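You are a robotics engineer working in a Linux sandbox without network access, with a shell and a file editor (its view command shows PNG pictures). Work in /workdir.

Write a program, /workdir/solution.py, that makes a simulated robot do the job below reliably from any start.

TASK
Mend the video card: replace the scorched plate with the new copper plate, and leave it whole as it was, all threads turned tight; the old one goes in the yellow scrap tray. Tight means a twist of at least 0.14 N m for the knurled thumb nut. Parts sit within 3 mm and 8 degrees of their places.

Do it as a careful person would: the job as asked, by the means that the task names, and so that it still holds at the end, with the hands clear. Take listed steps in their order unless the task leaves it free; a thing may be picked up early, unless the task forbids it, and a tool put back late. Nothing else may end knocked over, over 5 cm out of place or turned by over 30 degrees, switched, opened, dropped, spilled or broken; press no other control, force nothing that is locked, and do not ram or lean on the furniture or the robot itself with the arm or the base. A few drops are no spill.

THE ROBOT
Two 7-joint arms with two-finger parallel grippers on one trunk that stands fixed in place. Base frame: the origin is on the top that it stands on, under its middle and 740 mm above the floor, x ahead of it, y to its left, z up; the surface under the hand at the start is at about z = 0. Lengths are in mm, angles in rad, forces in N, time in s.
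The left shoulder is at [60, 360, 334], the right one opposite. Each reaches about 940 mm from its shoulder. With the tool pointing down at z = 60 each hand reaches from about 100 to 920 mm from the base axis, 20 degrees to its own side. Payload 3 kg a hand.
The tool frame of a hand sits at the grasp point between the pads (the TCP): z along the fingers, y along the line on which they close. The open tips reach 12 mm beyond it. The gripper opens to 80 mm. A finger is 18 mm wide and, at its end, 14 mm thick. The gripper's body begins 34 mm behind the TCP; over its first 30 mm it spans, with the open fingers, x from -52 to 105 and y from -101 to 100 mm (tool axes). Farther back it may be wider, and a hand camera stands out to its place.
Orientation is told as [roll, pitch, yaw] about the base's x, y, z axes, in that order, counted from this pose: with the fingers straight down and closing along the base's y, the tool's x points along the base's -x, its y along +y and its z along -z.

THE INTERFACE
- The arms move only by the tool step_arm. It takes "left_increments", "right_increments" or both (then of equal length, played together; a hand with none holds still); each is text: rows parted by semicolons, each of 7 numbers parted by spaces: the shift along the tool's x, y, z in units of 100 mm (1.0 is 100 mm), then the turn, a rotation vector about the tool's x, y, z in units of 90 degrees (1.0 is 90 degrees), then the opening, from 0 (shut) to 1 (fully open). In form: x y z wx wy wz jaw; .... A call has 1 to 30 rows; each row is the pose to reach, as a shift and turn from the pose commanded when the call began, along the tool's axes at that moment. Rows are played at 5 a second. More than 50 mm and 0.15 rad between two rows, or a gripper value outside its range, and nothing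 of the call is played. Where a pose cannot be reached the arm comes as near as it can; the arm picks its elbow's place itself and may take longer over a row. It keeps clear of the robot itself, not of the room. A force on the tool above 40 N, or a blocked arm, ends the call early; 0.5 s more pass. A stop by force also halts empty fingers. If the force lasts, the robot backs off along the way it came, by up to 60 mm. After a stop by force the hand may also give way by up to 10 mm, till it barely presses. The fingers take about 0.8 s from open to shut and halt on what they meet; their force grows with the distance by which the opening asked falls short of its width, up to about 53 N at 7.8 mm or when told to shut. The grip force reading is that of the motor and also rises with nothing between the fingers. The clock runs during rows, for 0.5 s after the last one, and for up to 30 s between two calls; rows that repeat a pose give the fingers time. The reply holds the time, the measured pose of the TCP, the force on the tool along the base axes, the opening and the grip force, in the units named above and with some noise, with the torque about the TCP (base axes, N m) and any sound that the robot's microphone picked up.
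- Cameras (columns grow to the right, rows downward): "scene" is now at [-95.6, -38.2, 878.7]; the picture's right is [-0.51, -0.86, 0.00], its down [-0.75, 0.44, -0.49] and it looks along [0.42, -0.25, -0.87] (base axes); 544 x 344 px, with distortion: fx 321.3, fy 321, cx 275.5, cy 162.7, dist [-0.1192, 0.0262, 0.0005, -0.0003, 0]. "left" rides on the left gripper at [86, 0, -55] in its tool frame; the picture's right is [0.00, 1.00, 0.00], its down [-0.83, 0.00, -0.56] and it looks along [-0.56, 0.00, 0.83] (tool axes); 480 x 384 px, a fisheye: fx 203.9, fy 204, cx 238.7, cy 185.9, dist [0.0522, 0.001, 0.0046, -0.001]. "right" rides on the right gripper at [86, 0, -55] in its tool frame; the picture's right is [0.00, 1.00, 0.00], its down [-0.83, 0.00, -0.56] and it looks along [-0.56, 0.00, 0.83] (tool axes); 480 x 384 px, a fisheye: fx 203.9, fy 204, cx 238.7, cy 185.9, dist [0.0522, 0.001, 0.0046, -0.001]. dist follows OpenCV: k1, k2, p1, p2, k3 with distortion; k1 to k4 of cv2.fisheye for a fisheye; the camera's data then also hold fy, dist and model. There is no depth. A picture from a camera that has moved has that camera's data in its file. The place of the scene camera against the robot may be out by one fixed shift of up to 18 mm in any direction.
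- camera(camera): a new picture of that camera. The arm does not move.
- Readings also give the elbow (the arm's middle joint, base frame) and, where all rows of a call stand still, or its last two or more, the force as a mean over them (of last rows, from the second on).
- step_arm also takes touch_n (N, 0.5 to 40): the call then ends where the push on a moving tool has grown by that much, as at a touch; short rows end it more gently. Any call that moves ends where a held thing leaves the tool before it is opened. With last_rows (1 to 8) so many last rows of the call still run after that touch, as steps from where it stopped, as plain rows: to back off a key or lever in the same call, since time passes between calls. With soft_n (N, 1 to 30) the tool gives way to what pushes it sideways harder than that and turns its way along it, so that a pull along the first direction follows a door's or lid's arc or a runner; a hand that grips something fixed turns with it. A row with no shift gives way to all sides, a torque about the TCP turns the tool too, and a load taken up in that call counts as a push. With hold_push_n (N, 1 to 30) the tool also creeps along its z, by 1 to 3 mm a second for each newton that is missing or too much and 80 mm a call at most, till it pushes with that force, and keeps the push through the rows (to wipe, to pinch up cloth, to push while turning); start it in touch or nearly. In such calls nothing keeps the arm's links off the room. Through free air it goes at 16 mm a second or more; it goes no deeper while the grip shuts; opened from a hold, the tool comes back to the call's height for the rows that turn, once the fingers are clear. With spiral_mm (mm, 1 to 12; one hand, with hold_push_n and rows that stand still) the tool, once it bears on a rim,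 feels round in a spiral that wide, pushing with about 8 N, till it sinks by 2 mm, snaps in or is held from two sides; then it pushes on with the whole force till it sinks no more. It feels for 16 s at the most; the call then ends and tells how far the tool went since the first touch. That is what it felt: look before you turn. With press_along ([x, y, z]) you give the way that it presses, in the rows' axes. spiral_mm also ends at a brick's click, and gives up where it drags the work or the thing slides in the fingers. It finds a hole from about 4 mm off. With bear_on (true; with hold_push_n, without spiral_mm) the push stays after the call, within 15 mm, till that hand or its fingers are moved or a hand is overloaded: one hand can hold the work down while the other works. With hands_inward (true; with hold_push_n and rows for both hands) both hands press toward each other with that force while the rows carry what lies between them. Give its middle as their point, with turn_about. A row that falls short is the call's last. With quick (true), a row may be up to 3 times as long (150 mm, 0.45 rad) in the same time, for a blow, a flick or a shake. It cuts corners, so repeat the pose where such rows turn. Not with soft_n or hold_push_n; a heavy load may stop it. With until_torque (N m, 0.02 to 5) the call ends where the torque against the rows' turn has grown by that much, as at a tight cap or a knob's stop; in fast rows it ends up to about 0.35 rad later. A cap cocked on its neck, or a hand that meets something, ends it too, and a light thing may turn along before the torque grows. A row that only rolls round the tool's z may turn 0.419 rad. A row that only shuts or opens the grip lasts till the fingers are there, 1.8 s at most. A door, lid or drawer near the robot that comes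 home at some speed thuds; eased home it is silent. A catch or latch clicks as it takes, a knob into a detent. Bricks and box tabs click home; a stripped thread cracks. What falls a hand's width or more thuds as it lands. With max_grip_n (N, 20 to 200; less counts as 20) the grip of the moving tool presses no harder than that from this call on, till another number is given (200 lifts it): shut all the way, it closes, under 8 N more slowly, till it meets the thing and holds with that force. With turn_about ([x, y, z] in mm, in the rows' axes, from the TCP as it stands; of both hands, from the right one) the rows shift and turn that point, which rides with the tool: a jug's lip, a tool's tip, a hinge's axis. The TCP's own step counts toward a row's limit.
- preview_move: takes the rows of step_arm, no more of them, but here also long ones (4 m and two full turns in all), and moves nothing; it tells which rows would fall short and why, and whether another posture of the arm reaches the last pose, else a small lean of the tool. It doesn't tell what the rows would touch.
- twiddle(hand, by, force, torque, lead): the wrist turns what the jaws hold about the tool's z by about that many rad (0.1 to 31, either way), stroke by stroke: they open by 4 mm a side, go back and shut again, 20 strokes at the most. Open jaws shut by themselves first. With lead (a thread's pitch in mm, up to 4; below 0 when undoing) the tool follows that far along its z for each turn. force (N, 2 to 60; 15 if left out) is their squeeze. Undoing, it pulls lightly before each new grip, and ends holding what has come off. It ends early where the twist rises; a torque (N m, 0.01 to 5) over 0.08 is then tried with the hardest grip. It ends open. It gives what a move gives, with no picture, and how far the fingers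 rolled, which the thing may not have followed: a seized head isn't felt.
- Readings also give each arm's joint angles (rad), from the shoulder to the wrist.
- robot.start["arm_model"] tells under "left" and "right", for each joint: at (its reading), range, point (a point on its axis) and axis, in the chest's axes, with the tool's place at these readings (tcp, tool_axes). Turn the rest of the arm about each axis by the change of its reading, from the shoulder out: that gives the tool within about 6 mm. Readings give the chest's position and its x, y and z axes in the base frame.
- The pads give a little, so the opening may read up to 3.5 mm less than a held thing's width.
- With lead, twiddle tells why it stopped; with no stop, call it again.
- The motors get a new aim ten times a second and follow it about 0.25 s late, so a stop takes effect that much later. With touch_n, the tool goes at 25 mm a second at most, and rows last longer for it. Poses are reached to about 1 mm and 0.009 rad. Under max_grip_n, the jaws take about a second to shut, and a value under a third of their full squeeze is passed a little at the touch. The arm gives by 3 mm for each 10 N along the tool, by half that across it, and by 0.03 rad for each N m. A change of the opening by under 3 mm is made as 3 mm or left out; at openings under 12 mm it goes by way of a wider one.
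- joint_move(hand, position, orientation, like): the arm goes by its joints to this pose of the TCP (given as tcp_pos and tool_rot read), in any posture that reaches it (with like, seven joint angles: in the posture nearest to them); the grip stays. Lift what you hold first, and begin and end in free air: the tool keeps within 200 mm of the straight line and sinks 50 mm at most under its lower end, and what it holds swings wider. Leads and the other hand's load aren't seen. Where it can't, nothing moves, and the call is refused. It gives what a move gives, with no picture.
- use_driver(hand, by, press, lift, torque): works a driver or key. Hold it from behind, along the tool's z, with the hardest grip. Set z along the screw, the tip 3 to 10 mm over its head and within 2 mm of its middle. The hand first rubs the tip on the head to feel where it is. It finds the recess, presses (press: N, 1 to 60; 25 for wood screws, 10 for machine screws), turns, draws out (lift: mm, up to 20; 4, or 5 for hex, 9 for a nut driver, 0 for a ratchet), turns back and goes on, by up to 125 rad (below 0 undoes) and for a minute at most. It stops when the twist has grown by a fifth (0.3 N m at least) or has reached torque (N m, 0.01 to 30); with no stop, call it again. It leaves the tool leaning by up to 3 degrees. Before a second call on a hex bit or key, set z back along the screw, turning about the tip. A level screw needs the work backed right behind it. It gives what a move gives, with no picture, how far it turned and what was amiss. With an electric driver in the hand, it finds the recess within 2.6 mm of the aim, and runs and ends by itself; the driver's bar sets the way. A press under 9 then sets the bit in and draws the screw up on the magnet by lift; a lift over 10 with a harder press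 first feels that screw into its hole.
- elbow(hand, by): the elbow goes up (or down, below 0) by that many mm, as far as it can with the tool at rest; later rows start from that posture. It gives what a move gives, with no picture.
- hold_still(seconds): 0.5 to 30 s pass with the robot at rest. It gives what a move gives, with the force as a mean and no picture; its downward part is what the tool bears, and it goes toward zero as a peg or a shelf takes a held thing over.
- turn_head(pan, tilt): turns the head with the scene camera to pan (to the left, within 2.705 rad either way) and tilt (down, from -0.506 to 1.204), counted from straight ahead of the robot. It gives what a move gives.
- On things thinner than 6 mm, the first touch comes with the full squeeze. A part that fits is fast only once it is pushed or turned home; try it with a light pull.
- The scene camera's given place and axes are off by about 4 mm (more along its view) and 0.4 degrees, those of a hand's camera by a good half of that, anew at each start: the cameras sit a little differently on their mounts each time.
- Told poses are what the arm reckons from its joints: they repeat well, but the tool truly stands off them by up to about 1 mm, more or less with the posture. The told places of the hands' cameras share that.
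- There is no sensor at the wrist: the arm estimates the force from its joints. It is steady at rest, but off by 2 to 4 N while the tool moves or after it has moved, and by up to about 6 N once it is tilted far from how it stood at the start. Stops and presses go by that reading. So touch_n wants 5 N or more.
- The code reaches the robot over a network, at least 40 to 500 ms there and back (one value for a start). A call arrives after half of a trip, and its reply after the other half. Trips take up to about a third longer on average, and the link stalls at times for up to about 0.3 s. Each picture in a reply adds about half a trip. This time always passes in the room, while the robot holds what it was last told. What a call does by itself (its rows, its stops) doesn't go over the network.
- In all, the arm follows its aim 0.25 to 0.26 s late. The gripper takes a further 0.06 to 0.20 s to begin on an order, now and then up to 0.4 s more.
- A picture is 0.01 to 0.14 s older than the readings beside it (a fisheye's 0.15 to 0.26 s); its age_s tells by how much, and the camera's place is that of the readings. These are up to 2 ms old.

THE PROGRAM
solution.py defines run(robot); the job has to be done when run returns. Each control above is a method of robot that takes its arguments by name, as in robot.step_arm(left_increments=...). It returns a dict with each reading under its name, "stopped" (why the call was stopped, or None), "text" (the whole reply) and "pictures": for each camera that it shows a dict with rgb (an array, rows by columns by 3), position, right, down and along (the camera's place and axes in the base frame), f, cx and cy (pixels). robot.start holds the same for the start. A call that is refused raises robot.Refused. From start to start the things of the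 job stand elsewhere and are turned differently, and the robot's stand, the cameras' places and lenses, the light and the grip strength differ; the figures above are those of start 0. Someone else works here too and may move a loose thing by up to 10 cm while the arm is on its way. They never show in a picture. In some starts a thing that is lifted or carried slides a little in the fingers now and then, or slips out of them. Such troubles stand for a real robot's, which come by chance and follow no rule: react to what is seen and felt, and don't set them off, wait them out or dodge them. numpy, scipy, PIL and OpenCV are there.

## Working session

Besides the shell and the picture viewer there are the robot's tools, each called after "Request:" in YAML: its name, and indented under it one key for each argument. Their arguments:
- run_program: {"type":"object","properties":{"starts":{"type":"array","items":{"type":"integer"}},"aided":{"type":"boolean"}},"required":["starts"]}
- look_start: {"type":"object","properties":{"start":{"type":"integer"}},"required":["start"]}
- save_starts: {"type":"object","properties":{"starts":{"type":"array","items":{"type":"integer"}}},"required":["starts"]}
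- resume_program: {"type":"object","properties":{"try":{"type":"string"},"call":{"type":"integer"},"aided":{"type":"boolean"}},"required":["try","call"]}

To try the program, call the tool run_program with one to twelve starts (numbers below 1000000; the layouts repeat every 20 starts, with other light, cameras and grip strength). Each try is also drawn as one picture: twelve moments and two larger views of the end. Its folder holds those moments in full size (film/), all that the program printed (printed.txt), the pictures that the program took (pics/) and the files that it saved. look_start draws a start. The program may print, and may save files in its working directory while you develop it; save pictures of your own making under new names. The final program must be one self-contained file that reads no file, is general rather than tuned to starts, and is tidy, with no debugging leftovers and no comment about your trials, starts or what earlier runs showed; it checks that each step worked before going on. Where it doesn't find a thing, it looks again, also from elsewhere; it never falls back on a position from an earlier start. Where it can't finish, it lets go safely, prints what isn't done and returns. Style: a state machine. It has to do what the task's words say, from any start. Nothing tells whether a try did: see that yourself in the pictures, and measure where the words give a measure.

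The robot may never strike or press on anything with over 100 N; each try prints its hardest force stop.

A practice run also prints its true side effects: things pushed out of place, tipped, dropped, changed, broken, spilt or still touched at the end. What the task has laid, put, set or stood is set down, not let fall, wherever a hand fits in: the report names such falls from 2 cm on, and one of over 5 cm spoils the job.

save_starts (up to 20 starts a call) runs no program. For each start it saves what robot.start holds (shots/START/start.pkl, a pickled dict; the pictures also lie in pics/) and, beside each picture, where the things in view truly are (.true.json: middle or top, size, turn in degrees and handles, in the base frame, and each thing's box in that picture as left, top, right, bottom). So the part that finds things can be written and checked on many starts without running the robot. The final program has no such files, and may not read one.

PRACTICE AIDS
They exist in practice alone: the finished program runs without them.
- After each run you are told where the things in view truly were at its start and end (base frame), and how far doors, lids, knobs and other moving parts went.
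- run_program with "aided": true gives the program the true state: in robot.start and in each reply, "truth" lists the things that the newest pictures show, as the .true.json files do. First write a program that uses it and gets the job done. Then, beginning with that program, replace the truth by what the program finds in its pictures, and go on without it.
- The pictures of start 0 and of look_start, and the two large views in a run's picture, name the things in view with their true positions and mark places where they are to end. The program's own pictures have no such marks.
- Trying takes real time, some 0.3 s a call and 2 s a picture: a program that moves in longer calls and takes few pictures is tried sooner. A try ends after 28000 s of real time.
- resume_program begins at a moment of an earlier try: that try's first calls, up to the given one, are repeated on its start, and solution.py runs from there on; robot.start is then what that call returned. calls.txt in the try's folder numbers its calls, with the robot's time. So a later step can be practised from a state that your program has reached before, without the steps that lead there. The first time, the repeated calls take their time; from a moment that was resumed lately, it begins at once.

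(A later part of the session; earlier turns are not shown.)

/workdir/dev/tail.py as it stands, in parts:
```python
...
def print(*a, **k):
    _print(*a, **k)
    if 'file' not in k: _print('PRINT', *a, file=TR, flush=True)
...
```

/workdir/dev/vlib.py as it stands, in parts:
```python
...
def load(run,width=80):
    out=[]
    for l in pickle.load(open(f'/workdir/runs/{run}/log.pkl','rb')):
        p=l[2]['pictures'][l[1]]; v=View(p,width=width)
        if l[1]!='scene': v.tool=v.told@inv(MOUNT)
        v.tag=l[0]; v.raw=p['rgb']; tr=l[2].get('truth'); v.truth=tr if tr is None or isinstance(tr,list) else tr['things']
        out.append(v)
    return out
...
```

```bash
cd /workdir && sed -n 385,411p runs/033_start1/trace.txt | cut -c1-330; sed -n 447,462p runs/033_start1/trace.txt | cut -c1-330;  ls runs/033_start1 runs/033_start1/film
```

```text
  fit SHROUD 1 [ 200.15 -238.02   31.08    0.     -0.     74.76] q0.78 moved [ 2.01  0.87  2.08 -0.   -0.    0.27]
  fit SHROUD 1 [ 200.16 -237.98   31.08    0.     -0.     74.76] q0.77 moved [-2.62 -0.42 -9.92 -0.   -0.    0.27]
  fit SHROUD 1 [ 195.11 -234.78   40.76  -30.36  -22.9    72.25] q0.99 moved [  0.62   5.8   11.76 -35.46   0.21   0.06]
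  fit SHROUD 1 [ 200.16 -237.97   30.94   -0.12   -0.32   74.77] q0.78 moved [ -1.13   0.66   1.83 -17.46  -0.16   0.07]
  fit SHROUD 1 [ 195.1  -234.78   40.78  -30.39  -22.91   72.25] q0.97 moved [  0.61   2.07  12.97 -18.29   0.21   0.09]
  fit SHROUD 1 [ 195.11 -234.77   40.76  -30.37  -22.9    72.25] q0.98 moved [ -1.73   5.8   11.65 -35.34 -10.87  -3.48]
  fit SHROUD 1 [ 195.1  -234.78   40.74  -30.35  -22.91   72.25] q0.97 moved [  2.94   5.8   11.39 -35.33  11.29   3.6 ]
== SEAT_COOLER shroud right t722
  plans 0 0.1s
  plans 15 0.2s [ 0.15 -1.01  1.69  2.96  0.75  0.95 -0.33] slack 7.7
   #312 t726 r joint_move  [314.5, -204.4, 164.0] [-0.105, -0.178, 0.643] F [1.4, -0.8, -0.4] Mz 0.05 w 79.9 [-1.34  0.13  2.14  2.65  2.57 -0.46 -2.48] dev 0.05 
   #313 t727 r joint_move  [382.8, -118.7, 200.7] [-0.224, -0.387, 0.786] F [1.7, -1.7, -0.5] Mz 0.2 w 79.9 [-1.13 -0.03  2.04  2.46  2.45 -0.39 -2.37] dev 0.03 
   #314 t729 r joint_move  [453.1, -123.3, 188.9] [-0.41, -0.401, 1.264] F [-0.4, -0.7, 0.8] Mz 0.26 w 79.9 [-0.95 -0.22  1.76  2.57  1.83 -0.02 -2.14] dev 0.09 
   #315 t730 r joint_move  [454.8, -136.5, 160.9] [-0.327, -0.205, 1.634] F [0.6, -0.7, 0.0] Mz 0.15 w 79.9 [-1.01 -0.28  1.72  2.65  1.29  0.23 -2.08] dev 0.03 
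   #316 t732 r joint_move  [409.6, -204.8, 130.7] [-0.002, 0.07, 1.885] F [1.4, -0.7, 0.6] Mz 0.16 w 79.9 [-0.94 -0.4   1.52  2.74  0.69  0.55 -1.92] dev 0.08 
   #317 t734 r joint_move  [409.8, -204.5, 131.2] [-0.023, 0.075, 1.599] F [1.0, -0.9, 1.0] Mz 0.17 w 79.9 [-0.79 -0.2   1.31  2.77  0.26  0.45 -1.32] dev 0.08 
   #318 t736 r joint_move  [314.5, -152.5, 119.4] [-0.078, 0.274, 1.503] F [0.9, 0.5, 0.1] Mz -0.05 w 79.9 [-0.49 -0.45  1.44  2.84  0.41  0.6  -0.98] dev 0.06 
   #319 t737 r joint_move  [237.0, -148.1, 112.0] [-0.306, 0.4, 1.307] F [0.4, -0.4, 0.1] Mz 0.0 w 79.9 [-0.18 -0.7   1.56  2.9   0.55  0.76 -0.63] dev 0.06 
   #320 t739 r joint_move  [191.3, -165.6, 115.0] [-0.616, 0.306, 1.074] F [0.7, -0.2, 0.0] Mz 0.02 w 79.9 [ 0.15 -0.96  1.67  2.96  0.69  0.92 -0.28] dev 0.05 
   #322 t741 r rows5  [183.9, -178.1, 77.2] [-0.616, 0.309, 1.073] F [0.8, 1.1, 0.3] Mz 0.01 w 79.9 [ 0.04 -0.89  1.86  2.97  0.78  0.79 -0.25]  
   #323 picture 35 sink [244.0, -279.0, 30.0] y-90.0 t0; fan [245.0, -246.0, 42.0] y-90.0 t0; fan [245.0, -312.0, 42.0] y-90.0 t0; shroud [204.0, -237.0, 29.0] y-105.0 t35
  fit SHROUD 1 [ 194.97 -234.43   40.6    24.62  -32.56 -101.54] q0.95 moved [-0.3  -0.28  0.   -0.   -0.   -0.13]
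   #324 t743 r rows4  [192.1, -180.4, 64.1] [-0.63, 0.318, 1.072] F [0.1, 1.4, 0.3] Mz 0.03 w 64.1 [-0.06 -0.89  1.96  2.96  0.81  0.74 -0.26]  
   #325 t745 r rows8 {'touch_n': 7} [200.7, -181.9, 51.7] [-0.654, 0.321, 1.063] F [0.1, 1.4, 0.9] Mz 0.12 w 64.1 [-0.14 -0.92  2.04  2.93  0.84  0.7  -0.28]  stopped in row 6 (right hand): the force on the tool changed by as much as was asked; the commanded pose now lies on the row's line, as far along as the tool got
   #326 t746 r rows4 {'touch_n': 7} [200.7, -181.8, 51.6] [-0.654, 0.321, 1.063] F [0.5, 1.1, 0.4] Mz -0.01 w 64.1 [-0.14 -0.92  2.04  2.93  0.84  0.7  -0.28]  stopped in row 2 (right hand): the force on the tool changed by as much as was asked; the commanded pose now lies on the row's line, as far along as the tool got
PRINT Trouble at "put the heat sink and the shroud back": the fingers met something at the shroud.
== RECOVER shroud right t746
== SEAT_COOLER shroud right t778
  plans 0 0.1s
  plans 14 0.2s [ 1.02 -0.19  0.29  2.97 -0.65  0.89  0.67] slack 5.4
   #347 t782 r joint_move  [234.1, -125.0, 141.8] [-0.25, 0.256, 3.044] F [1.5, 0.8, -0.2] Mz 0.31 w 79.9 [ 0.03 -0.26  0.68  2.88 -2.2  -0.19 -0.12] dev 0.06 
   #348 t783 r joint_move  [270.3, -64.0, 147.0] [-0.508, 0.23, 2.354] F [1.3, -0.4, 0.1] Mz 0.16 w 79.9 [ 0.34 -0.19  0.52  2.84 -1.8   0.16  0.22] dev 0.02 
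   #349 t785 r joint_move  [285.4, -61.1, 140.2] [-0.607, 0.126, 1.695] F [-0.2, -0.5, -0.8] Mz 0.21 w 79.9 [ 0.61 -0.12  0.39  2.82 -1.37  0.5   0.54] dev 0.01 
   #350 t786 r joint_move  [260.9, -102.2, 124.0] [-0.658, 0.12, 1.068] F [0.7, 0.2, 0.3] Mz 0.13 w 79.9 [ 0.86 -0.06  0.29  2.8  -0.93  0.83  0.83] dev 0.04 
   #351 t788 r joint_move  [191.2, -165.4, 115.3] [-0.62, 0.3, 1.073] F [1.9, 1.1, -0.4] Mz 0.09 w 79.9 [ 1.03 -0.19  0.28  2.97 -0.65  0.89  0.68] dev 0.01 
   #353 t790 r rows5  [183.8, -178.5, 76.0] [-0.619, 0.3, 1.072] F [0.7, 1.2, -1.0] Mz -0.19 w 79.9 [ 0.99 -0.03  0.28  2.98 -0.81  0.8   0.85]  
   #354 picture 38 sink [244.0, -279.0, 30.0] y-90.0 t0; fan [245.0, -246.0, 42.0] y-90.0 t0; fan [245.0, -312.0, 42.0] y-90.0 t0; shroud [204.0, -237.0, 29.0] y-105.0 t35
  fit SHROUD 1 [ 195.15 -234.62   40.07   25.06  -32.81 -101.49] q0.92 moved [-0.43 -0.22  0.   -0.   -0.   -0.09]
   #355 t792 r rows4  [192.3, -179.5, 64.0] [-0.635, 0.311, 1.068] F [0.0, 1.0, -1.4] Mz -0.04 w 64.1 [ 0.96  0.05  0.26  2.94 -0.9   0.79  0.9 ]  
   #356 t794 r rows8 {'touch_n': 7} [201.1, -182.9, 51.9] [-0.656, 0.314, 1.063] F [0.4, 1.0, 0.4] Mz 0.08 w 64.1 [ 0.95  0.12  0.24  2.92 -0.99  0.8   0.97]  stopped in row 6 (right hand): the force on the tool changed by as much as was asked; the commanded pose now lies on the row's line, as far along as the tool got
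   #357 t795 r rows4 {'touch_n': 7} [201.1, -182.8, 51.4] [-0.665, 0.318, 1.059] F [0.8, 0.6, 0.4] Mz 0.07 w 64.1 [ 0.95  0.13  0.24  2.91 -0.98  0.81  0.97]  stopped in row 2 (right hand): the force on the tool changed by as much as was asked; the commanded pose now lies on the row's line, as far along as the tool got
PRINT Trouble at "put the heat sink and the shroud back": the fingers met something at the shroud.
== RECOVER shroud right t795
runs/033_start1:
calls.txt
film
film.png
fits.pkl
log.pkl
pics
printed.txt
solution.py
trace.txt

runs/033_start1/film:
00_0s.png
01_35s.png
02_72s.png
03_112s.png
04_165s.png
05_238s.png
06_307s.png
07_444s.png
08_615s.png
09_759s.png
10_915s.png
11_1042s.png
```

```bash
cd /workdir && export OMP_NUM_THREADS=1; grep -n "picture" runs/033_start104/trace.txt | sed -n 16,30p | cut -c1-100; sed -n 180,204p runs/033_start104/trace.txt | cut -c1-230; sed -n 276,345p runs/033_start104/trace.txt | cut -c1-230
```

```text
161:   #136 picture 15 sink [258.0, 194.0, 30.0] y-135.0 t0; fan [282.0, 218.0, 42.0] y-135.0 t0; fa
168:   #142 picture 16 sink [258.0, 194.0, 30.0] y-135.0 t0; fan [282.0, 218.0, 42.0] y-135.0 t0; fa
177:   #149 picture 17 sink [258.0, 194.0, 30.0] y-135.0 t0; fan [282.0, 218.0, 42.0] y-135.0 t0; fa
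187:   #157 picture 18 sink [258.0, 194.0, 30.0] y-135.0 t0; fan [282.0, 218.0, 42.0] y-135.0 t0; fa
194:   #163 picture 19 sink [258.0, 194.0, 87.0] y-135.0 t0; fan [282.0, 217.0, 99.0] y-135.0 t0; fa
203:   #170 picture 20 sink [322.0, 448.0, 10.0] y-105.0 t0; fan [330.0, 480.0, 22.0] y-105.0 t0; fa
212:   #176 picture 21 scorched [258.0, 194.0, 17.0] y-135.0 t0; tray [140.0, -95.0, 12.0] y-135.0 t
219:   #182 picture 22 scorched [258.0, 194.0, 41.0] y-135.0 t0; tray [140.0, -95.0, 12.0] y-135.0 t
241:   #201 picture 23 scorched [141.0, -94.0, 40.0] y0.0 t0; tray [140.0, -95.0, 12.0] y-135.0 t0
247:   #206 picture 24 scorched [141.0, -95.0, 7.0] y0.0 t0; tray [140.0, -95.0, 12.0] y-135.0 t0
254:   #211 picture 25 copper [104.0, 174.0, 16.0] y-163.0 t0
261:   #217 picture 26 copper [104.0, 175.0, 44.0] y-163.0 t0
266:   #220 picture 27 copper [259.0, 195.0, 46.0] y-135.0 t0
274:   #225 picture 28 copper [258.0, 194.0, 17.0] y-135.0 t0
284:   #233 picture 29 sink [322.0, 448.0, 10.0] y-105.0 t0; fan [330.0, 480.0, 22.0] y-105.0 t0; fa
  plans 225 3.9s [ 2.04  0.35 -1.36  2.65 -2.69 -0.44  1.07] slack 18.4
   #150 t331 l joint_move  [284.6, 490.0, 112.5] [-0.028, 0.003, -2.351] F [0.7, 1.4, 0.8] Mz 0.05 w 80.1 [ 0.49  0.22 -1.12  2.64 -2.73 -0.44 -0.21] dev 0.03 
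   #151 t332 l joint_move  [313.2, 415.7, 111.7] [-0.054, 0.024, -2.358] F [0.3, 0.6, 0.1] Mz 0.02 w 80.1 [ 0.87  0.25 -1.17  2.63 -2.73 -0.44  0.12] dev 0.03 
   #152 t334 l joint_move  [317.7, 338.0, 111.7] [-0.063, 0.061, -2.353] F [0.5, 0.9, 0.0] Mz 0.06 w 80.1 [ 1.26  0.29 -1.23  2.64 -2.7  -0.45  0.42] dev 0.02 
   #153 t335 l joint_move  [298.7, 261.5, 112.5] [-0.045, 0.108, -2.354] F [0.0, 1.4, -0.4] Mz 0.06 w 80.1 [ 1.67  0.33 -1.32  2.65 -2.65 -0.45  0.7 ] dev 0.05 
   #154 t336 l joint_move  [259.3, 193.7, 114.7] [-0.002, 0.152, -2.355] F [0.6, 0.2, 0.3] Mz 0.1 w 80.1 [ 2.06  0.37 -1.39  2.65 -2.63 -0.45  1.  ] dev 0.07 
   #156 t338 l rows4  [259.0, 193.3, 83.2] [-0.002, 0.15, -2.355] F [0.5, -0.2, 0.9] Mz 0.16 w 80.1 [ 1.83  0.39 -1.17  2.66 -2.52 -0.37  0.89]  
   #157 picture 18 sink [258.0, 194.0, 30.0] y-135.0 t0; fan [282.0, 218.0, 42.0] y-135.0 t0; fan [235.0, 171.0, 42.0] y-135.0 t0; shroud [237.0, 553.0, 15.0] y-135.0 t0
  fit SINK 1 [ 259.    192.9    48.     -0.     -0.   -134.52] q0.81 moved [0.5  0.31 0.   0.   0.   0.39]
   #158 t339 l rows1  [258.5, 193.2, 71.0] [-0.002, 0.152, -2.346] F [0.8, -0.6, 0.8] Mz 0.14 w 80.1 [ 1.74  0.41 -1.09  2.67 -2.47 -0.34  0.84]  
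   #159 t342 l rows11 {'touch_n': 7} [258.7, 192.9, 37.0] [-0.002, 0.152, -2.346] F [1.0, -0.5, 1.0] Mz 0.17 w 80.1 [ 1.47  0.43 -0.83  2.67 -2.34 -0.23  0.7 ]  
   #160 t344 l rows3 {'max_grip_n': 20} [258.6, 192.8, 37.0] [-0.002, 0.152, -2.346] F [0.8, -0.4, 1.1] Mz 0.15 w 57.9 [ 1.47  0.43 -0.83  2.67 -2.34 -0.23  0.7 ]  
   #161 t345 l rows3 {'max_grip_n': 200} [258.6, 192.9, 37.0] [-0.002, 0.152, -2.346] F [0.9, -0.5, 1.2] Mz 0.16 w 57.6 [ 1.47  0.43 -0.83  2.67 -2.34 -0.23  0.7 ]  
   #162 t349 l rows13 {'touch_n': 14, 'max_grip_n': 200} [258.4, 192.6, 93.9] [-0.002, 0.15, -2.346] F [0.9, -0.1, -3.0] Mz -0.16 w 57.6 [ 1.92  0.4  -1.26  2.66 -2.53 -0.4   0.91]  
   #163 picture 19 sink [258.0, 194.0, 87.0] y-135.0 t0; fan [282.0, 217.0, 99.0] y-135.0 t0; fan [235.0, 170.0, 99.0] y-135.0 t0; shroud [237.0, 553.0, 15.0] y-135.0 t0
  fit SINK 1 [ 259.    192.72  105.6     0.06    0.09 -134.48] q0.95 moved [-0.2   0.32  0.7   0.07  0.18 -0.08]
  slide 1.04 [  1.95   0.   -10.83   0.   171.29   0.  ]
  plans 17 0.7s [ 1.92  0.4  -1.26  2.66 -2.53 -0.4   0.91] slack 24.8
   #165 t354 l rows19  [321.7, 448.0, 55.1] [0.002, 0.154, -1.833] F [0.5, -0.8, -2.5] Mz 0.01 w 57.6 [ 0.46  0.34 -0.86  2.67 -2.42 -0.2   0.24]  
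   #166 t356 l rows6 {'touch_n': 6} [322.6, 447.2, 27.4] [0.002, 0.154, -1.833] F [0.8, 0.1, -0.5] Mz 0.11 w 57.6 [ 0.14  0.36 -0.56  2.67 -2.36 -0.09  0.15]  
   #167 t358 l rows11 {'touch_n': 6} [322.6, 447.3, 17.3] [0.002, 0.155, -1.833] F [0.8, -0.1, -1.6] Mz 0.09 w 57.6 [ 0.04  0.38 -0.45  2.66 -2.37 -0.06  0.16]  stopped in row 6 (left hand): the force on the tool changed by as muc
   #168 t359 l rows3  [322.1, 447.8, 16.9] [0.002, 0.155, -1.833] F [1.5, -0.4, 0.3] Mz 0.09 w 79.6 [ 0.03  0.38 -0.45  2.66 -2.37 -0.06  0.16]  
   #169 t362 l rows12  [322.0, 447.7, 114.9] [0.002, 0.154, -1.833] F [0.4, -0.4, -1.0] Mz -0.08 w 79.6 [ 1.04  0.32 -1.42  2.66 -2.6  -0.39  0.45]  
   #170 picture 20 sink [322.0, 448.0, 10.0] y-105.0 t0; fan [330.0, 480.0, 22.0] y-105.0 t0; fan [313.0, 417.0, 22.0] y-105.0 t0; shroud [237.0, 553.0, 15.0] y-135.0 t0
  fit SINK 1 [ 322.94  448.06   28.      0.      0.   -105.06] q0.90 moved [-0.57  0.15 -0.    0.    0.   -0.02]
== SEAT_COOLER heat sink left t454
  plans 100 2.2s [ 0.97  0.27 -1.31  2.63 -2.76 -0.38  0.63] slack 13.3
   #226 t458 l joint_move  [377.9, 203.8, 116.1] [0.277, 0.239, -0.944] F [-1.1, 0.3, 0.7] Mz -0.06 w 50.8 [ 1.17 -0.04 -0.64  2.76 -0.67  0.63  0.14] dev 0.11 
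   #227 t460 l joint_move  [449.9, 211.4, 126.1] [0.459, 0.128, -1.225] F [-1.2, -2.0, -0.1] Mz -0.1 w 50.8 [ 1.06  0.04 -0.69  2.69 -1.22  0.39  0.26] dev 0.16 
   #228 t461 l joint_move  [473.3, 231.8, 126.3] [0.508, 0.141, -1.562] F [-0.3, -2.3, 0.6] Mz -0.04 w 50.8 [ 1.1   0.12 -0.89  2.62 -1.74  0.15  0.35] dev 0.07 
   #229 t463 l joint_move  [451.7, 289.9, 119.4] [0.367, 0.206, -1.904] F [1.0, -1.8, -0.3] Mz 0.01 w 50.8 [ 1.14  0.22 -1.09  2.56 -2.2  -0.11  0.37] dev 0.07 
   #230 t464 l joint_move  [322.2, 448.3, 114.7] [0.004, 0.148, -1.833] F [0.8, -1.3, 0.2] Mz 0.05 w 50.8 [ 0.98  0.28 -1.34  2.64 -2.71 -0.38  0.57] dev 0.06 
   #232 t466 l rows5  [323.1, 448.1, 63.0] [0.002, 0.15, -1.833] F [0.6, -0.6, 0.5] Mz 0.08 w 79.9 [ 0.52  0.33 -0.91  2.66 -2.48 -0.23  0.32]  
   #233 picture 29 sink [322.0, 448.0, 10.0] y-105.0 t0; fan [330.0, 480.0, 22.0] y-105.0 t0; fan [313.0, 417.0, 22.0] y-105.0 t0; shroud [237.0, 553.0, 15.0] y-135.0 t0
  fit SINK 1 [ 323.04  447.93   28.      0.      0.   -104.98] q0.93 moved [0.1  0.13 0.   0.   0.   0.08]
   #234 t467 l rows1  [322.8, 448.2, 51.0] [0.0, 0.15, -1.833] F [0.0, -0.2, 0.3] Mz 0.04 w 79.9 [ 0.4   0.34 -0.8   2.66 -2.44 -0.19  0.26]  
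   #235 t470 l rows11 {'touch_n': 7} [322.7, 448.1, 17.6] [0.002, 0.152, -1.833] F [0.3, -0.6, 1.6] Mz 0.06 w 79.9 [ 0.04  0.39 -0.46  2.65 -2.4  -0.07  0.19]  
   #236 t472 l rows3 {'max_grip_n': 20} [322.8, 448.1, 17.5] [0.0, 0.152, -1.833] F [0.6, -1.0, 1.8] Mz 0.05 w 57.9 [ 0.04  0.39 -0.46  2.65 -2.4  -0.07  0.19]  
   #237 t473 l rows3 {'max_grip_n': 200} [322.8, 448.1, 17.5] [0.0, 0.152, -1.833] F [0.4, -0.6, 1.9] Mz 0.04 w 57.6 [ 0.04  0.39 -0.46  2.65 -2.4  -0.07  0.19]  
   #238 t476 l rows9 {'touch_n': 14, 'max_grip_n': 200} [322.8, 447.5, 55.4] [0.002, 0.15, -1.833] F [1.4, -0.7, -3.5] Mz -0.09 w 57.6 [ 0.46  0.34 -0.86  2.67 -2.42 -0.21  0.24]  
   #239 picture 30 sink [322.0, 448.0, 48.0] y-105.0 t0; fan [330.0, 480.0, 60.0] y-105.0 t0; fan [313.0, 416.0, 60.0] y-105.0 t0; shroud [237.0, 553.0, 15.0] y-135.0 t0
  fit SINK 1 [ 323.09  448.02   66.95    0.16   -0.05 -105.1 ] q0.96 moved [-0.66  0.17  1.05  0.01  0.2  -0.06]
  slide 1.57 [  1.49   0.   -10.39   0.   171.29   0.  ]
  plans 3 0.1s [ 0.46  0.34 -0.86  2.67 -2.42 -0.21  0.24] slack 15.3
   #241 t481 l rows21  [259.3, 193.4, 94.4] [-0.001, 0.152, -2.356] F [1.7, 0.3, -2.7] Mz 0.05 w 57.6 [ 1.93  0.41 -1.28  2.67 -2.5  -0.41  0.87]  
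   #242 picture 31 sink [260.0, 195.0, 87.0] y-135.0 t0; fan [283.0, 218.0, 99.0] y-135.0 t0; fan [236.0, 172.0, 99.0] y-135.0 t0; shroud [237.0, 553.0, 15.0] y-135.0 t0
  fit SINK 1 [ 259.92  193.89  105.69    0.37    0.22 -135.09] q0.97 moved [-0.89  0.08  0.79  0.01  0.34 -0.11]
  slide 1.71 [  1.49   0.   -10.39   0.   171.29   0.  ]
   #243 t482 l rows3 {'touch_n': 7} [259.7, 193.5, 87.5] [-0.002, 0.153, -2.356] F [1.0, -1.0, -1.0] Mz 0.13 w 57.6 [ 1.88  0.41 -1.24  2.67 -2.48 -0.39  0.84]  
   #244 t483 l rows3  [259.0, 193.2, 87.2] [-0.002, 0.153, -2.356] F [1.2, -0.4, -2.2] Mz 0.09 w 57.6 [ 1.89  0.41 -1.24  2.67 -2.48 -0.39  0.84]  
   #245 t484 l rows3  [258.9, 193.3, 86.8] [-0.002, 0.153, -2.356] F [1.7, -0.1, -1.9] Mz 0.07 w 57.6 [ 1.88  0.41 -1.24  2.67 -2.48 -0.39  0.84]  
   #246 t486 l rows3  [258.4, 194.1, 87.2] [0.005, 0.146, -2.355] F [0.9, -0.6, -2.6] Mz 0.04 w 57.6 [ 1.88  0.4  -1.24  2.68 -2.48 -0.38  0.83]  
   #247 t487 l rows3  [259.7, 193.4, 86.9] [-0.002, 0.154, -2.347] F [1.2, 1.1, -2.1] Mz -0.03 w 57.6 [ 1.88  0.41 -1.24  2.67 -2.47 -0.39  0.84]  
   #248 t488 l rows3  [259.6, 193.4, 87.0] [-0.002, 0.154, -2.356] F [0.5, 0.5, -2.6] Mz 0.04 w 57.6 [ 1.88  0.41 -1.24  2.67 -2.47 -0.39  0.83]  
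   #249 t490 l rows8 {'touch_n': 5.0} [258.9, 193.7, 82.4] [-0.002, 0.154, -2.356] F [1.1, -0.3, -2.1] Mz 0.03 w 57.6 [ 1.85  0.41 -1.21  2.68 -2.46 -0.38  0.81]  stopped in row 5 (left hand): the force on the tool changed by as m
   #250 t507 l rows3 {'hold_push_n': 5.0, 'spiral_mm': 3} [258.2, 193.4, 37.8] [0.003, 0.152, -2.365] F [0.9, -0.7, -3.8] Mz 0.03 w 57.6 [ 1.5   0.42 -0.87  2.7  -2.26 -0.22  0.58]  the left tool went since the first touch: [-1.0,
  insert True over 0.30 [ 0.82 -0.64  0.3   0.17 -0.   -0.63]
   #251 t509 l rows3  [258.1, 193.3, 37.5] [0.003, 0.152, -2.365] F [0.4, 0.1, -0.9] Mz 0.03 w 79.6 [ 1.49  0.42 -0.87  2.7  -2.26 -0.22  0.58]  
   #252 t511 l rows10  [258.0, 193.0, 114.3] [0.003, 0.152, -2.365] F [1.0, 0.0, -0.3] Mz -0.12 w 79.6 [ 2.1   0.42 -1.46  2.68 -2.52 -0.47  0.86]  
   #253 picture 32 sink [258.0, 194.0, 30.0] y-136.0 t0; fan [282.0, 218.0, 42.0] y-136.0 t0; fan [235.0, 172.0, 42.0] y-136.0 t0; shroud [237.0, 553.0, 15.0] y-135.0 t0
  fit SINK 1 [ 258.43  193.39   48.     -0.     -0.   -135.58] q0.88 moved [ 0.56 -0.44  0.    0.   -0.   -0.68]
== SEAT_COOLER shroud left t511
  plans 137 2.6s [ 0.1   0.2  -1.05  2.63 -2.73 -0.45 -0.53] slack 12.8
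   #254 t516 l joint_move  [306.9, 267.9, 114.1] [0.002, 0.147, -2.19] F [0.4, -1.0, 0.0] Mz 0.03 w 79.6 [ 1.75  0.39 -1.45  2.68 -2.54 -0.44  0.71] dev 0.01 
   #255 t517 l joint_move  [330.6, 356.1, 114.7] [0.002, 0.145, -2.012] F [0.8, -1.7, 0.8] Mz 0.04 w 79.6 [ 1.39  0.36 -1.44  2.67 -2.55 -0.42  0.56] dev 0.03 
   #256 t519 l joint_move  [322.3, 448.3, 115.2] [0.003, 0.152, -1.834] F [0.9, -1.2, -0.6] Mz -0.01 w 79.6 [ 1.04  0.33 -1.44  2.66 -2.57 -0.39  0.41] dev 0.04 
   #257 t520 l joint_move  [297.6, 487.0, 112.1] [-0.044, 0.089, -2.009] F [1.3, -0.4, -0.2] Mz 0.08 w 79.6 [ 0.73  0.28 -1.3   2.65 -2.65 -0.41  0.13] dev 0.01 
   #258 t521 l joint_move  [269.5, 522.4, 111.5] [-0.035, 0.026, -2.182] F [0.5, -0.7, -0.1] Mz 0.03 w 79.6 [ 0.41  0.24 -1.17  2.63 -2.69 -0.43 -0.2 ] dev 0.01 
   #259 t522 l joint_move  [238.0, 553.3, 114.6] [0.004, 0.0, -2.356] F [2.1, -0.8, -0.1] Mz 0.1 w 79.6 [ 0.11  0.2  -1.07  2.63 -2.71 -0.45 -0.56] dev 0.03 
   #261 t524 l rows5  [237.9, 553.6, 62.9] [0.0, 0.0, -2.354] F [1.3, 0.3, 0.4] Mz 0.15 w 79.6 [-0.27  0.32 -0.75  2.67 -2.39 -0.32 -0.93]  
   #262 picture 33 sink [258.0, 194.0, 30.0] y-136.0 t0; fan [282.0, 218.0, 42.0] y-136.0 t0; fan [235.0, 172.0, 42.0] y-136.0 t0; shroud [237.0, 553.0, 15.0] y-135.0 t0
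  fit SHROUD 1 [ 237.87  553.59   29.      0.      0.   -135.08] q0.99 moved [ 0.45 -0.08  0.   -0.    0.   -0.02]
   #263 t525 l rows1  [238.0, 553.9, 51.2] [0.0, 0.0, -2.356] F [1.2, 0.6, -0.4] Mz 0.09 w 79.6 [-0.37  0.34 -0.67  2.67 -2.33 -0.29 -1.01]  
   #264 t527 l rows7 {'touch_n': 7} [237.8, 553.7, 30.2] [0.0, 0.0, -2.354] F [0.9, -0.2, 0.2] Mz 0.11 w 79.6 [-0.59  0.37 -0.47  2.68 -2.23 -0.21 -1.15]  
   #265 t529 l rows3 {'max_grip_n': 20} [237.8, 553.7, 30.1] [0.0, 0.0, -2.354] F [1.0, -0.2, 0.2] Mz 0.11 w 57.4 [-0.59  0.37 -0.47  2.68 -2.23 -0.21 -1.15]  
   #266 t530 l rows3 {'max_grip_n': 200} [237.8, 553.7, 30.1] [0.0, 0.0, -2.354] F [1.0, 0.3, 0.6] Mz 0.08 w 57.2 [-0.59  0.37 -0.47  2.68 -2.23 -0.21 -1.15]  
   #267 t533 l rows9 {'touch_n': 14, 'max_grip_n': 200} [237.5, 553.4, 67.9] [0.002, 0.0, -2.354] F [1.8, -0.1, -1.7] Mz -0.13 w 57.2 [-0.23  0.31 -0.79  2.67 -2.41 -0.34 -0.91]  
   #268 picture 34 sink [258.0, 194.0, 30.0] y-136.0 t0; fan [282.0, 218.0, 42.0] y-136.0 t0; fan [235.0, 172.0, 42.0] y-136.0 t0; shroud [237.0, 553.0, 52.0] y-135.0 t0
  fit SHROUD 1 [ 237.92  553.28   66.93    0.24    0.04 -135.05] q1.00 moved [-0.25  0.38  0.13 -0.07  0.19 -0.18]
  slide 0.55 [  -0.03    0.      1.1    -0.   -180.     -0.  ]
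  plans 2 0.1s [-0.23  0.31 -0.79  2.67 -2.41 -0.34 -0.91] slack 14.0
   #270 t539 l rows25  [258.8, 193.5, 106.9] [0.003, -0.004, -2.355] F [1.5, -0.2, -0.2] Mz -0.02 w 57.2 [ 1.75  0.28 -1.24  2.68 -2.49 -0.45  0.71]  
   #271 picture 35 sink [258.0, 194.0, 30.0] y-136.0 t0; fan [282.0, 218.0, 42.0] y-136.0 t0; fan [235.0, 172.0, 42.0] y-136.0 t0; shroud [259.0, 194.0, 92.0] y-135.0 t0
  fit SHROUD 1 [ 259.12  193.42  106.27    0.07   -0.33 -135.05] q1.00 moved [-0.2   0.28  0.47  0.09  0.18 -0.12]
  slide 0.83 [  -0.03    0.      1.1    -0.   -180.     -0.  ]
   #272 t540 l rows3 {'touch_n': 7} [259.5, 193.6, 99.8] [0.003, -0.004, -2.355] F [1.9, -1.3, -0.1] Mz 0.08 w 57.2 [ 1.69  0.29 -1.19  2.68 -2.45 -0.44  0.66]  
   #273 t541 l rows3  [258.5, 193.1, 99.3] [-0.003, 0.004, -2.355] F [0.8, -0.5, 0.8] Mz 0.11 w 57.2 [ 1.7   0.3  -1.19  2.68 -2.45 -0.44  0.67]  
   #274 t542 l rows3  [259.2, 193.7, 99.6] [-0.002, 0.002, -2.355] F [1.1, -0.1, 0.5] Mz 0.08 w 57.2 [ 1.7   0.3  -1.19  2.68 -2.45 -0.44  0.67]  
   #275 t545 l rows8 {'touch_n': 5.0} [259.2, 194.1, 88.0] [-0.002, 0.002, -2.355] F [1.3, -0.2, 1.2] Mz 0.12 w 57.2 [ 1.6   0.32 -1.1   2.69 -2.38 -0.41  0.59]  
   #276 t548 l rows13 {'touch_n': 5.0} [259.4, 194.0, 53.1] [-0.002, 0.0, -2.354] F [1.2, 0.4, 0.3] Mz 0.1 w 57.2 [ 1.29  0.35 -0.83  2.72 -2.17 -0.31  0.33]  stopped in row 13 (left hand): the force on the tool changed by as much
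  insert True over 0.00 [-0.53 -0.18  0.   -0.11 -0.    0.03]
   #277 t550 l rows3  [259.4, 194.0, 53.1] [-0.002, 0.0, -2.354] F [1.1, 0.0, -0.2] Mz 0.1 w 80.1 [ 1.29  0.35 -0.83  2.72 -2.17 -0.31  0.33]  
   #278 t552 l rows8  [259.5, 194.0, 114.8] [-0.002, -0.002, -2.354] F [1.1, -0.1, -0.5] Mz -0.09 w 80.1 [ 1.82  0.28 -1.3   2.67 -2.53 -0.48  0.76]  
   #279 picture 36 sink [258.0, 194.0, 30.0] y-136.0 t0; fan [281.0, 218.0, 42.0] y-136.0 t0; fan [235.0, 171.0, 42.0] y-135.0 t0; shroud [259.0, 195.0, 38.0] y-135.0 t0
  fit SHROUD 1 [ 259.29  193.41   52.     -0.     -0.   -135.01] q1.00 moved [-0.06  0.16  0.    0.    0.   -0.11]
```

```bash
cd /workdir && export OMP_NUM_THREADS=1; cat dev/rl.py; python3 dev/rl.py 033_start1 "[31,32,33,35]" 1.3 2
```

```text
exec(open('/workdir/dev/vlib.py').read())
def views(run):
    out=[]; W={}
    for l in pickle.load(open(f'/workdir/runs/{run}/log.pkl','rb')):
        if l['cam']!='scene' and l['tool'][2,3]>250: W.setdefault(l['cam'],[]).append(white_of(l['pic']))
        v=View(l['pic'],np.zeros(6) if l['shift'] is None else l['shift'],l['tool'],l['width'] or 80,l['white'] if l.get('white') is not None else np.median(W.get(l['cam'],[np.ones(3)]),0)); v.raw=l['pic']['rgb']; v.truth=l['truth']; v.state=l['state']; v.n=l['n']; out.append(v)
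    return out
def tagged(v,i,sc=1):
    im=cv2.resize(v.raw[:,:,::-1],None,fx=sc,fy=sc,interpolation=cv2.INTER_CUBIC); cv2.putText(im,'%d %s'%(i,v.state),(5,20),0,0.6,(0,255,255),1); return im
if __name__=='__main__' and len(sys.argv)>2 and sys.argv[0].endswith('rl.py'):
    V=views(sys.argv[1]); idx=eval(sys.argv[2]); sc=float(sys.argv[3]) if len(sys.argv)>3 else 1
    sheet([tagged(V[i],i,sc) for i in idx],int(sys.argv[4]) if len(sys.argv)>4 else 4)
```

View /workdir/tmp/m.png

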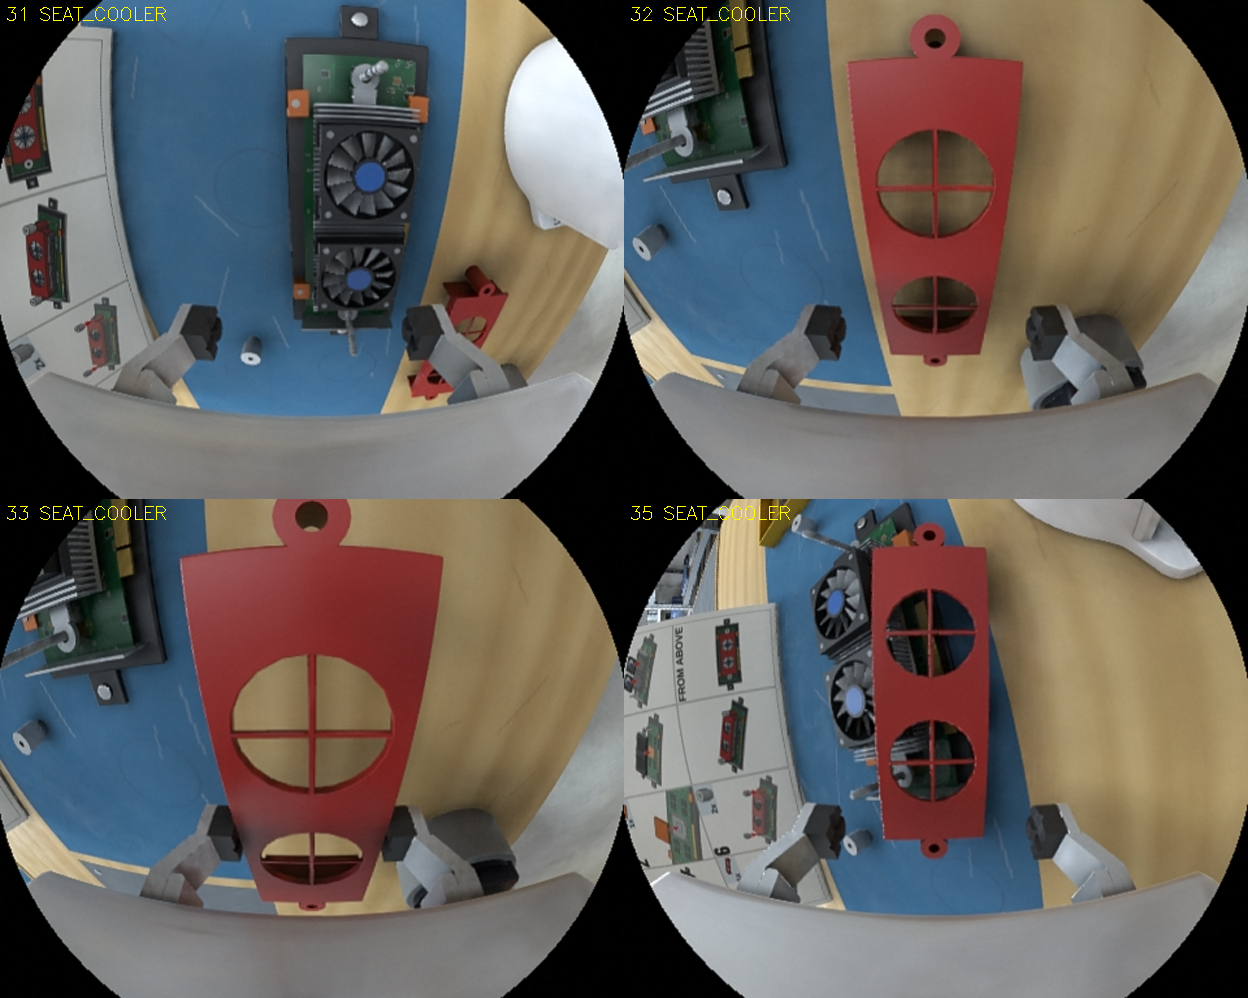

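```bash
cd /workdir && export OMP_NUM_THREADS=1; python3 - <<'E'
import pickle
L=pickle.load(open('/workdir/runs/033_start104/log.pkl','rb'))
for i,l in enumerate(L[:40]):
    print(i,l['n'],l['state'],[(t['centre'],t['tilt']) for t in l['truth'] if 'nut' in t['name']])
E
cat runs/033_start104/printed.txt
```

```text
0 3 SURVEY [([319.0, 255.0, 64.0], 0), ([197.0, 134.0, 64.0], 0)]
1 14 SURVEY [([319.0, 255.0, 64.0], 0), ([197.0, 134.0, 64.0], 0)]
2 17 SURVEY [([319.0, 255.0, 64.0], 0), ([197.0, 134.0, 64.0], 0)]
3 21 SURVEY [([319.0, 255.0, 64.0], 0), ([197.0, 134.0, 64.0], 0)]
4 24 SURVEY [([319.0, 255.0, 64.0], 0), ([197.0, 134.0, 64.0], 0)]
5 34 SURVEY [([319.0, 255.0, 64.0], 0), ([197.0, 134.0, 64.0], 0)]
6 38 SURVEY [([319.0, 255.0, 64.0], 0), ([197.0, 134.0, 64.0], 0)]
7 43 SURVEY [([319.0, 255.0, 64.0], 0), ([197.0, 134.0, 64.0], 0)]
8 47 SURVEY [([319.0, 255.0, 64.0], 0), ([197.0, 134.0, 64.0], 0)]
9 52 UNDO_NUT [([319.0, 255.0, 64.0], 0), ([197.0, 134.0, 64.0], 0)]
10 83 UNDO_NUT [([319.0, 255.0, 64.0], 0), ([198.0, 133.0, 88.0], 0)]
11 90 PARK_NUT [([319.0, 255.0, 64.0], 0), ([428.0, 321.0, 12.0], 0)]
12 96 UNDO_NUT [([319.0, 255.0, 64.0], 0), ([428.0, 321.0, 12.0], 0)]
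13 123 UNDO_NUT [([319.0, 255.0, 88.0], 0), ([428.0, 321.0, 12.0], 0)]
14 130 PARK_NUT [([375.0, 332.0, 12.0], 0), ([428.0, 321.0, 12.0], 0)]
15 136 PARK_COOLER [([375.0, 332.0, 12.0], 0), ([428.0, 321.0, 12.0], 0)]
16 142 PARK_COOLER [([375.0, 332.0, 12.0], 0), ([428.0, 321.0, 12.0], 0)]
17 149 PARK_COOLER [([375.0, 332.0, 12.0], 0), ([428.0, 321.0, 12.0], 0)]
18 157 PARK_COOLER [([375.0, 332.0, 12.0], 0), ([428.0, 321.0, 12.0], 0)]
19 163 PARK_COOLER [([375.0, 332.0, 12.0], 0), ([428.0, 321.0, 12.0], 0)]
20 170 PARK_COOLER [([375.0, 332.0, 12.0], 0), ([428.0, 321.0, 12.0], 0)]
21 176 SCRAP_OLD_PLATE [([375.0, 332.0, 12.0], 0), ([428.0, 321.0, 12.0], 0)]
22 182 SCRAP_OLD_PLATE [([375.0, 332.0, 12.0], 0), ([428.0, 321.0, 12.0], 0)]
23 201 SCRAP_OLD_PLATE [([375.0, 332.0, 12.0], 0), ([428.0, 321.0, 12.0], 0)]
24 206 SCRAP_OLD_PLATE [([375.0, 332.0, 12.0], 0), ([428.0, 321.0, 12.0], 0)]
25 211 FIT_NEW_PLATE [([375.0, 332.0, 12.0], 0), ([428.0, 321.0, 12.0], 0)]
26 217 FIT_NEW_PLATE [([375.0, 332.0, 12.0], 0), ([428.0, 321.0, 12.0], 0)]
27 220 FIT_NEW_PLATE [([375.0, 332.0, 12.0], 0), ([428.0, 321.0, 12.0], 0)]
28 225 FIT_NEW_PLATE [([375.0, 332.0, 12.0], 0), ([428.0, 321.0, 12.0], 0)]
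29 233 SEAT_COOLER [([375.0, 332.0, 12.0], 0), ([428.0, 321.0, 12.0], 0)]
30 239 SEAT_COOLER [([375.0, 332.0, 12.0], 0), ([428.0, 321.0, 12.0], 0)]
31 242 SEAT_COOLER [([375.0, 332.0, 12.0], 0), ([428.0, 321.0, 12.0], 0)]
32 253 SEAT_COOLER [([375.0, 332.0, 12.0], 0), ([428.0, 321.0, 12.0], 0)]
33 262 SEAT_COOLER [([375.0, 332.0, 12.0], 0), ([428.0, 321.0, 12.0], 0)]
34 268 SEAT_COOLER [([375.0, 332.0, 12.0], 0), ([428.0, 321.0, 12.0], 0)]
35 271 SEAT_COOLER [([375.0, 332.0, 12.0], 0), ([428.0, 321.0, 12.0], 0)]
36 279 SEAT_COOLER [([375.0, 332.0, 12.0], 0), ([428.0, 321.0, 12.0], 0)]
37 286 SET_NUT [([331.0, 356.0, 9.0], 90), ([428.0, 321.0, 12.0], 0)]
38 295 RECOVER [([331.0, 356.0, 9.0], 90), ([428.0, 321.0, 12.0], 0)]
39 299 RECOVER [([331.0, 356.0, 9.0], 90), ([428.0, 321.0, 12.0], 0)]
Trouble at "put the thumb nuts back": the second nut is not where it was.
Trouble at "put the thumb nuts back": the arm found no way.
Trouble at "put the thumb nuts back": the arm found no way.
Trouble at "put the thumb nuts back": the arm found no way.
Trouble at "put the thumb nuts back": the arm found no way.
Trouble at "put the thumb nuts back": the arm found no way.
Trouble at "put the thumb nuts back": the arm found no way.
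Not done: put the thumb nuts back; turn the thumb nuts tight; check the card.
end t976 calls 457
```

```bash
cd /workdir && sed -n 344,358p runs/033_start104/trace.txt | cut -c1-260; grep -n "plans\|^==\|PRINT" runs/033_start104/trace.txt | sed -n '/669/,$p' | head -30; python3 dev/rl.py 033_start104 "[36,37,38,39]" 1.2 2
```

```text
   #279 picture 36 sink [258.0, 194.0, 30.0] y-136.0 t0; fan [281.0, 218.0, 42.0] y-136.0 t0; fan [235.0, 171.0, 42.0] y-135.0 t0; shroud [259.0, 195.0, 38.0] y-135.0 t0
  fit SHROUD 1 [ 259.29  193.41   52.     -0.     -0.   -135.01] q1.00 moved [-0.06  0.16  0.    0.    0.   -0.11]
== SET_NUT second nut left t552
  plans 548 5.0s [ 0.68  0.28 -0.7   2.45 -2.77 -0.51  1.51] slack 5.5
   #280 t559 l joint_move  [321.9, 223.6, 118.3] [0.089, -0.003, -1.976] F [0.3, -1.0, -1.0] Mz 0.01 w 80.1 [ 1.51  0.23 -1.19  2.61 -2.56 -0.42  0.97] dev 0.01 
   #281 t560 l joint_move  [382.8, 270.6, 127.9] [0.188, -0.044, -1.596] F [0.6, -0.7, 0.6] Mz 0.0 w 80.1 [ 1.18  0.18 -1.06  2.55 -2.6  -0.36  1.2 ] dev 0.01 
   #282 t561 l joint_move  [436.9, 336.3, 145.4] [0.29, -0.124, -1.222] F [1.3, -3.0, -0.5] Mz -0.08 w 80.1 [ 0.9   0.14 -0.97  2.48 -2.63 -0.3   1.42] dev 0.05 
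   #283 t562 l joint_move  [375.3, 331.2, 115.4] [0.002, -0.001, -1.307] F [1.6, -1.2, 0.9] Mz 0.04 w 80.1 [ 0.68  0.28 -0.69  2.45 -2.77 -0.51  1.51] dev 0.00 
   #285 t564 l rows5  [375.5, 331.7, 57.9] [-0.002, 0.0, -1.309] F [1.1, -0.6, 0.1] Mz 0.13 w 37.8 [ 0.51  0.42 -0.56  2.46 -2.53 -0.39  1.25]  
   #286 picture 37 nut [331.0, 356.0, 9.0] y-122.0 t90; nut [428.0, 321.0, 12.0] y143.0 t0
  fit NUT 1 [375.51 331.49  24.     0.     0.    75.19] q0.00 moved [0. 0. 0. 0. 0. 0.]
PRINT Trouble at "put the thumb nuts back": the second nut is not where it was.
== RECOVER second nut left t564
   #287 t566 l rows3  [375.5, 331.7, 57.9] [-0.002, 0.0, -1.309] F [1.0, -0.7, 0.2] Mz 0.13 w 66.0 [ 0.51  0.42 -0.56  2.46 -2.53 -0.39  1.25]  
   #288 t567 l rows3  [374.8, 331.8, 115.7] [-0.002, -0.002, -1.307] F [1.7, -0.2, 0.0] Mz -0.03 w 66.0 [ 0.75  0.29 -0.78  2.45 -2.71 -0.52  1.45]  
669:== SET_NUT second nut left t595
670:  plans 0 0.2s
671:  plans 0 0.2s
672:PRINT Trouble at "put the thumb nuts back": the arm found no way.
673:== RECOVER second nut left t595
674:  plans 82 0.1s [ 1.   -0.52 -1.06  2.93 -0.8   0.65 -1.97] slack 13.5
925:  plans 70 0.0s [-0.96 -0.23  2.12  1.92  0.22  1.11  1.43] slack 22.9
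944:  plans 72 0.0s [ 0.18  0.87  1.13  2.   -1.    0.96 -1.85] slack 55.1
961:== SET_NUT second nut right t728
962:  plans 0 0.1s
963:  plans 0 0.1s
964:PRINT Trouble at "put the thumb nuts back": the arm found no way.
965:== RECOVER second nut right t728
966:  plans 45 0.0s [ 0.7   1.2   0.94  0.97 -0.89  1.32  0.47] slack 26.3
1211:  plans 43 2.9s [ 0.61  0.59  0.63  1.95 -0.37  0.87  0.67] slack 16.1
1212:  plans 0 15.1s
1213:  plans 0 0.4s
1214:  plans 0 0.4s
1222:== SET_NUT second nut left t788
1223:  plans 0 0.3s
1224:  plans 0 0.3s
1225:PRINT Trouble at "put the thumb nuts back": the arm found no way.
1226:== RECOVER second nut left t788
1227:  plans 92 0.1s [-0.84 -0.66  1.22  2.91  0.97  0.77 -1.17] slack 17.6
1476:== SET_NUT second nut right t846
1477:  plans 0 0.1s
1478:  plans 0 0.1s
1479:PRINT Trouble at "put the thumb nuts back": the arm found no way.
1480:== RECOVER second nut right t846
1481:  plans 29 0.0s [ 0.85  1.06  0.57  1.   -0.53  1.21  0.71] slack 19.0
```

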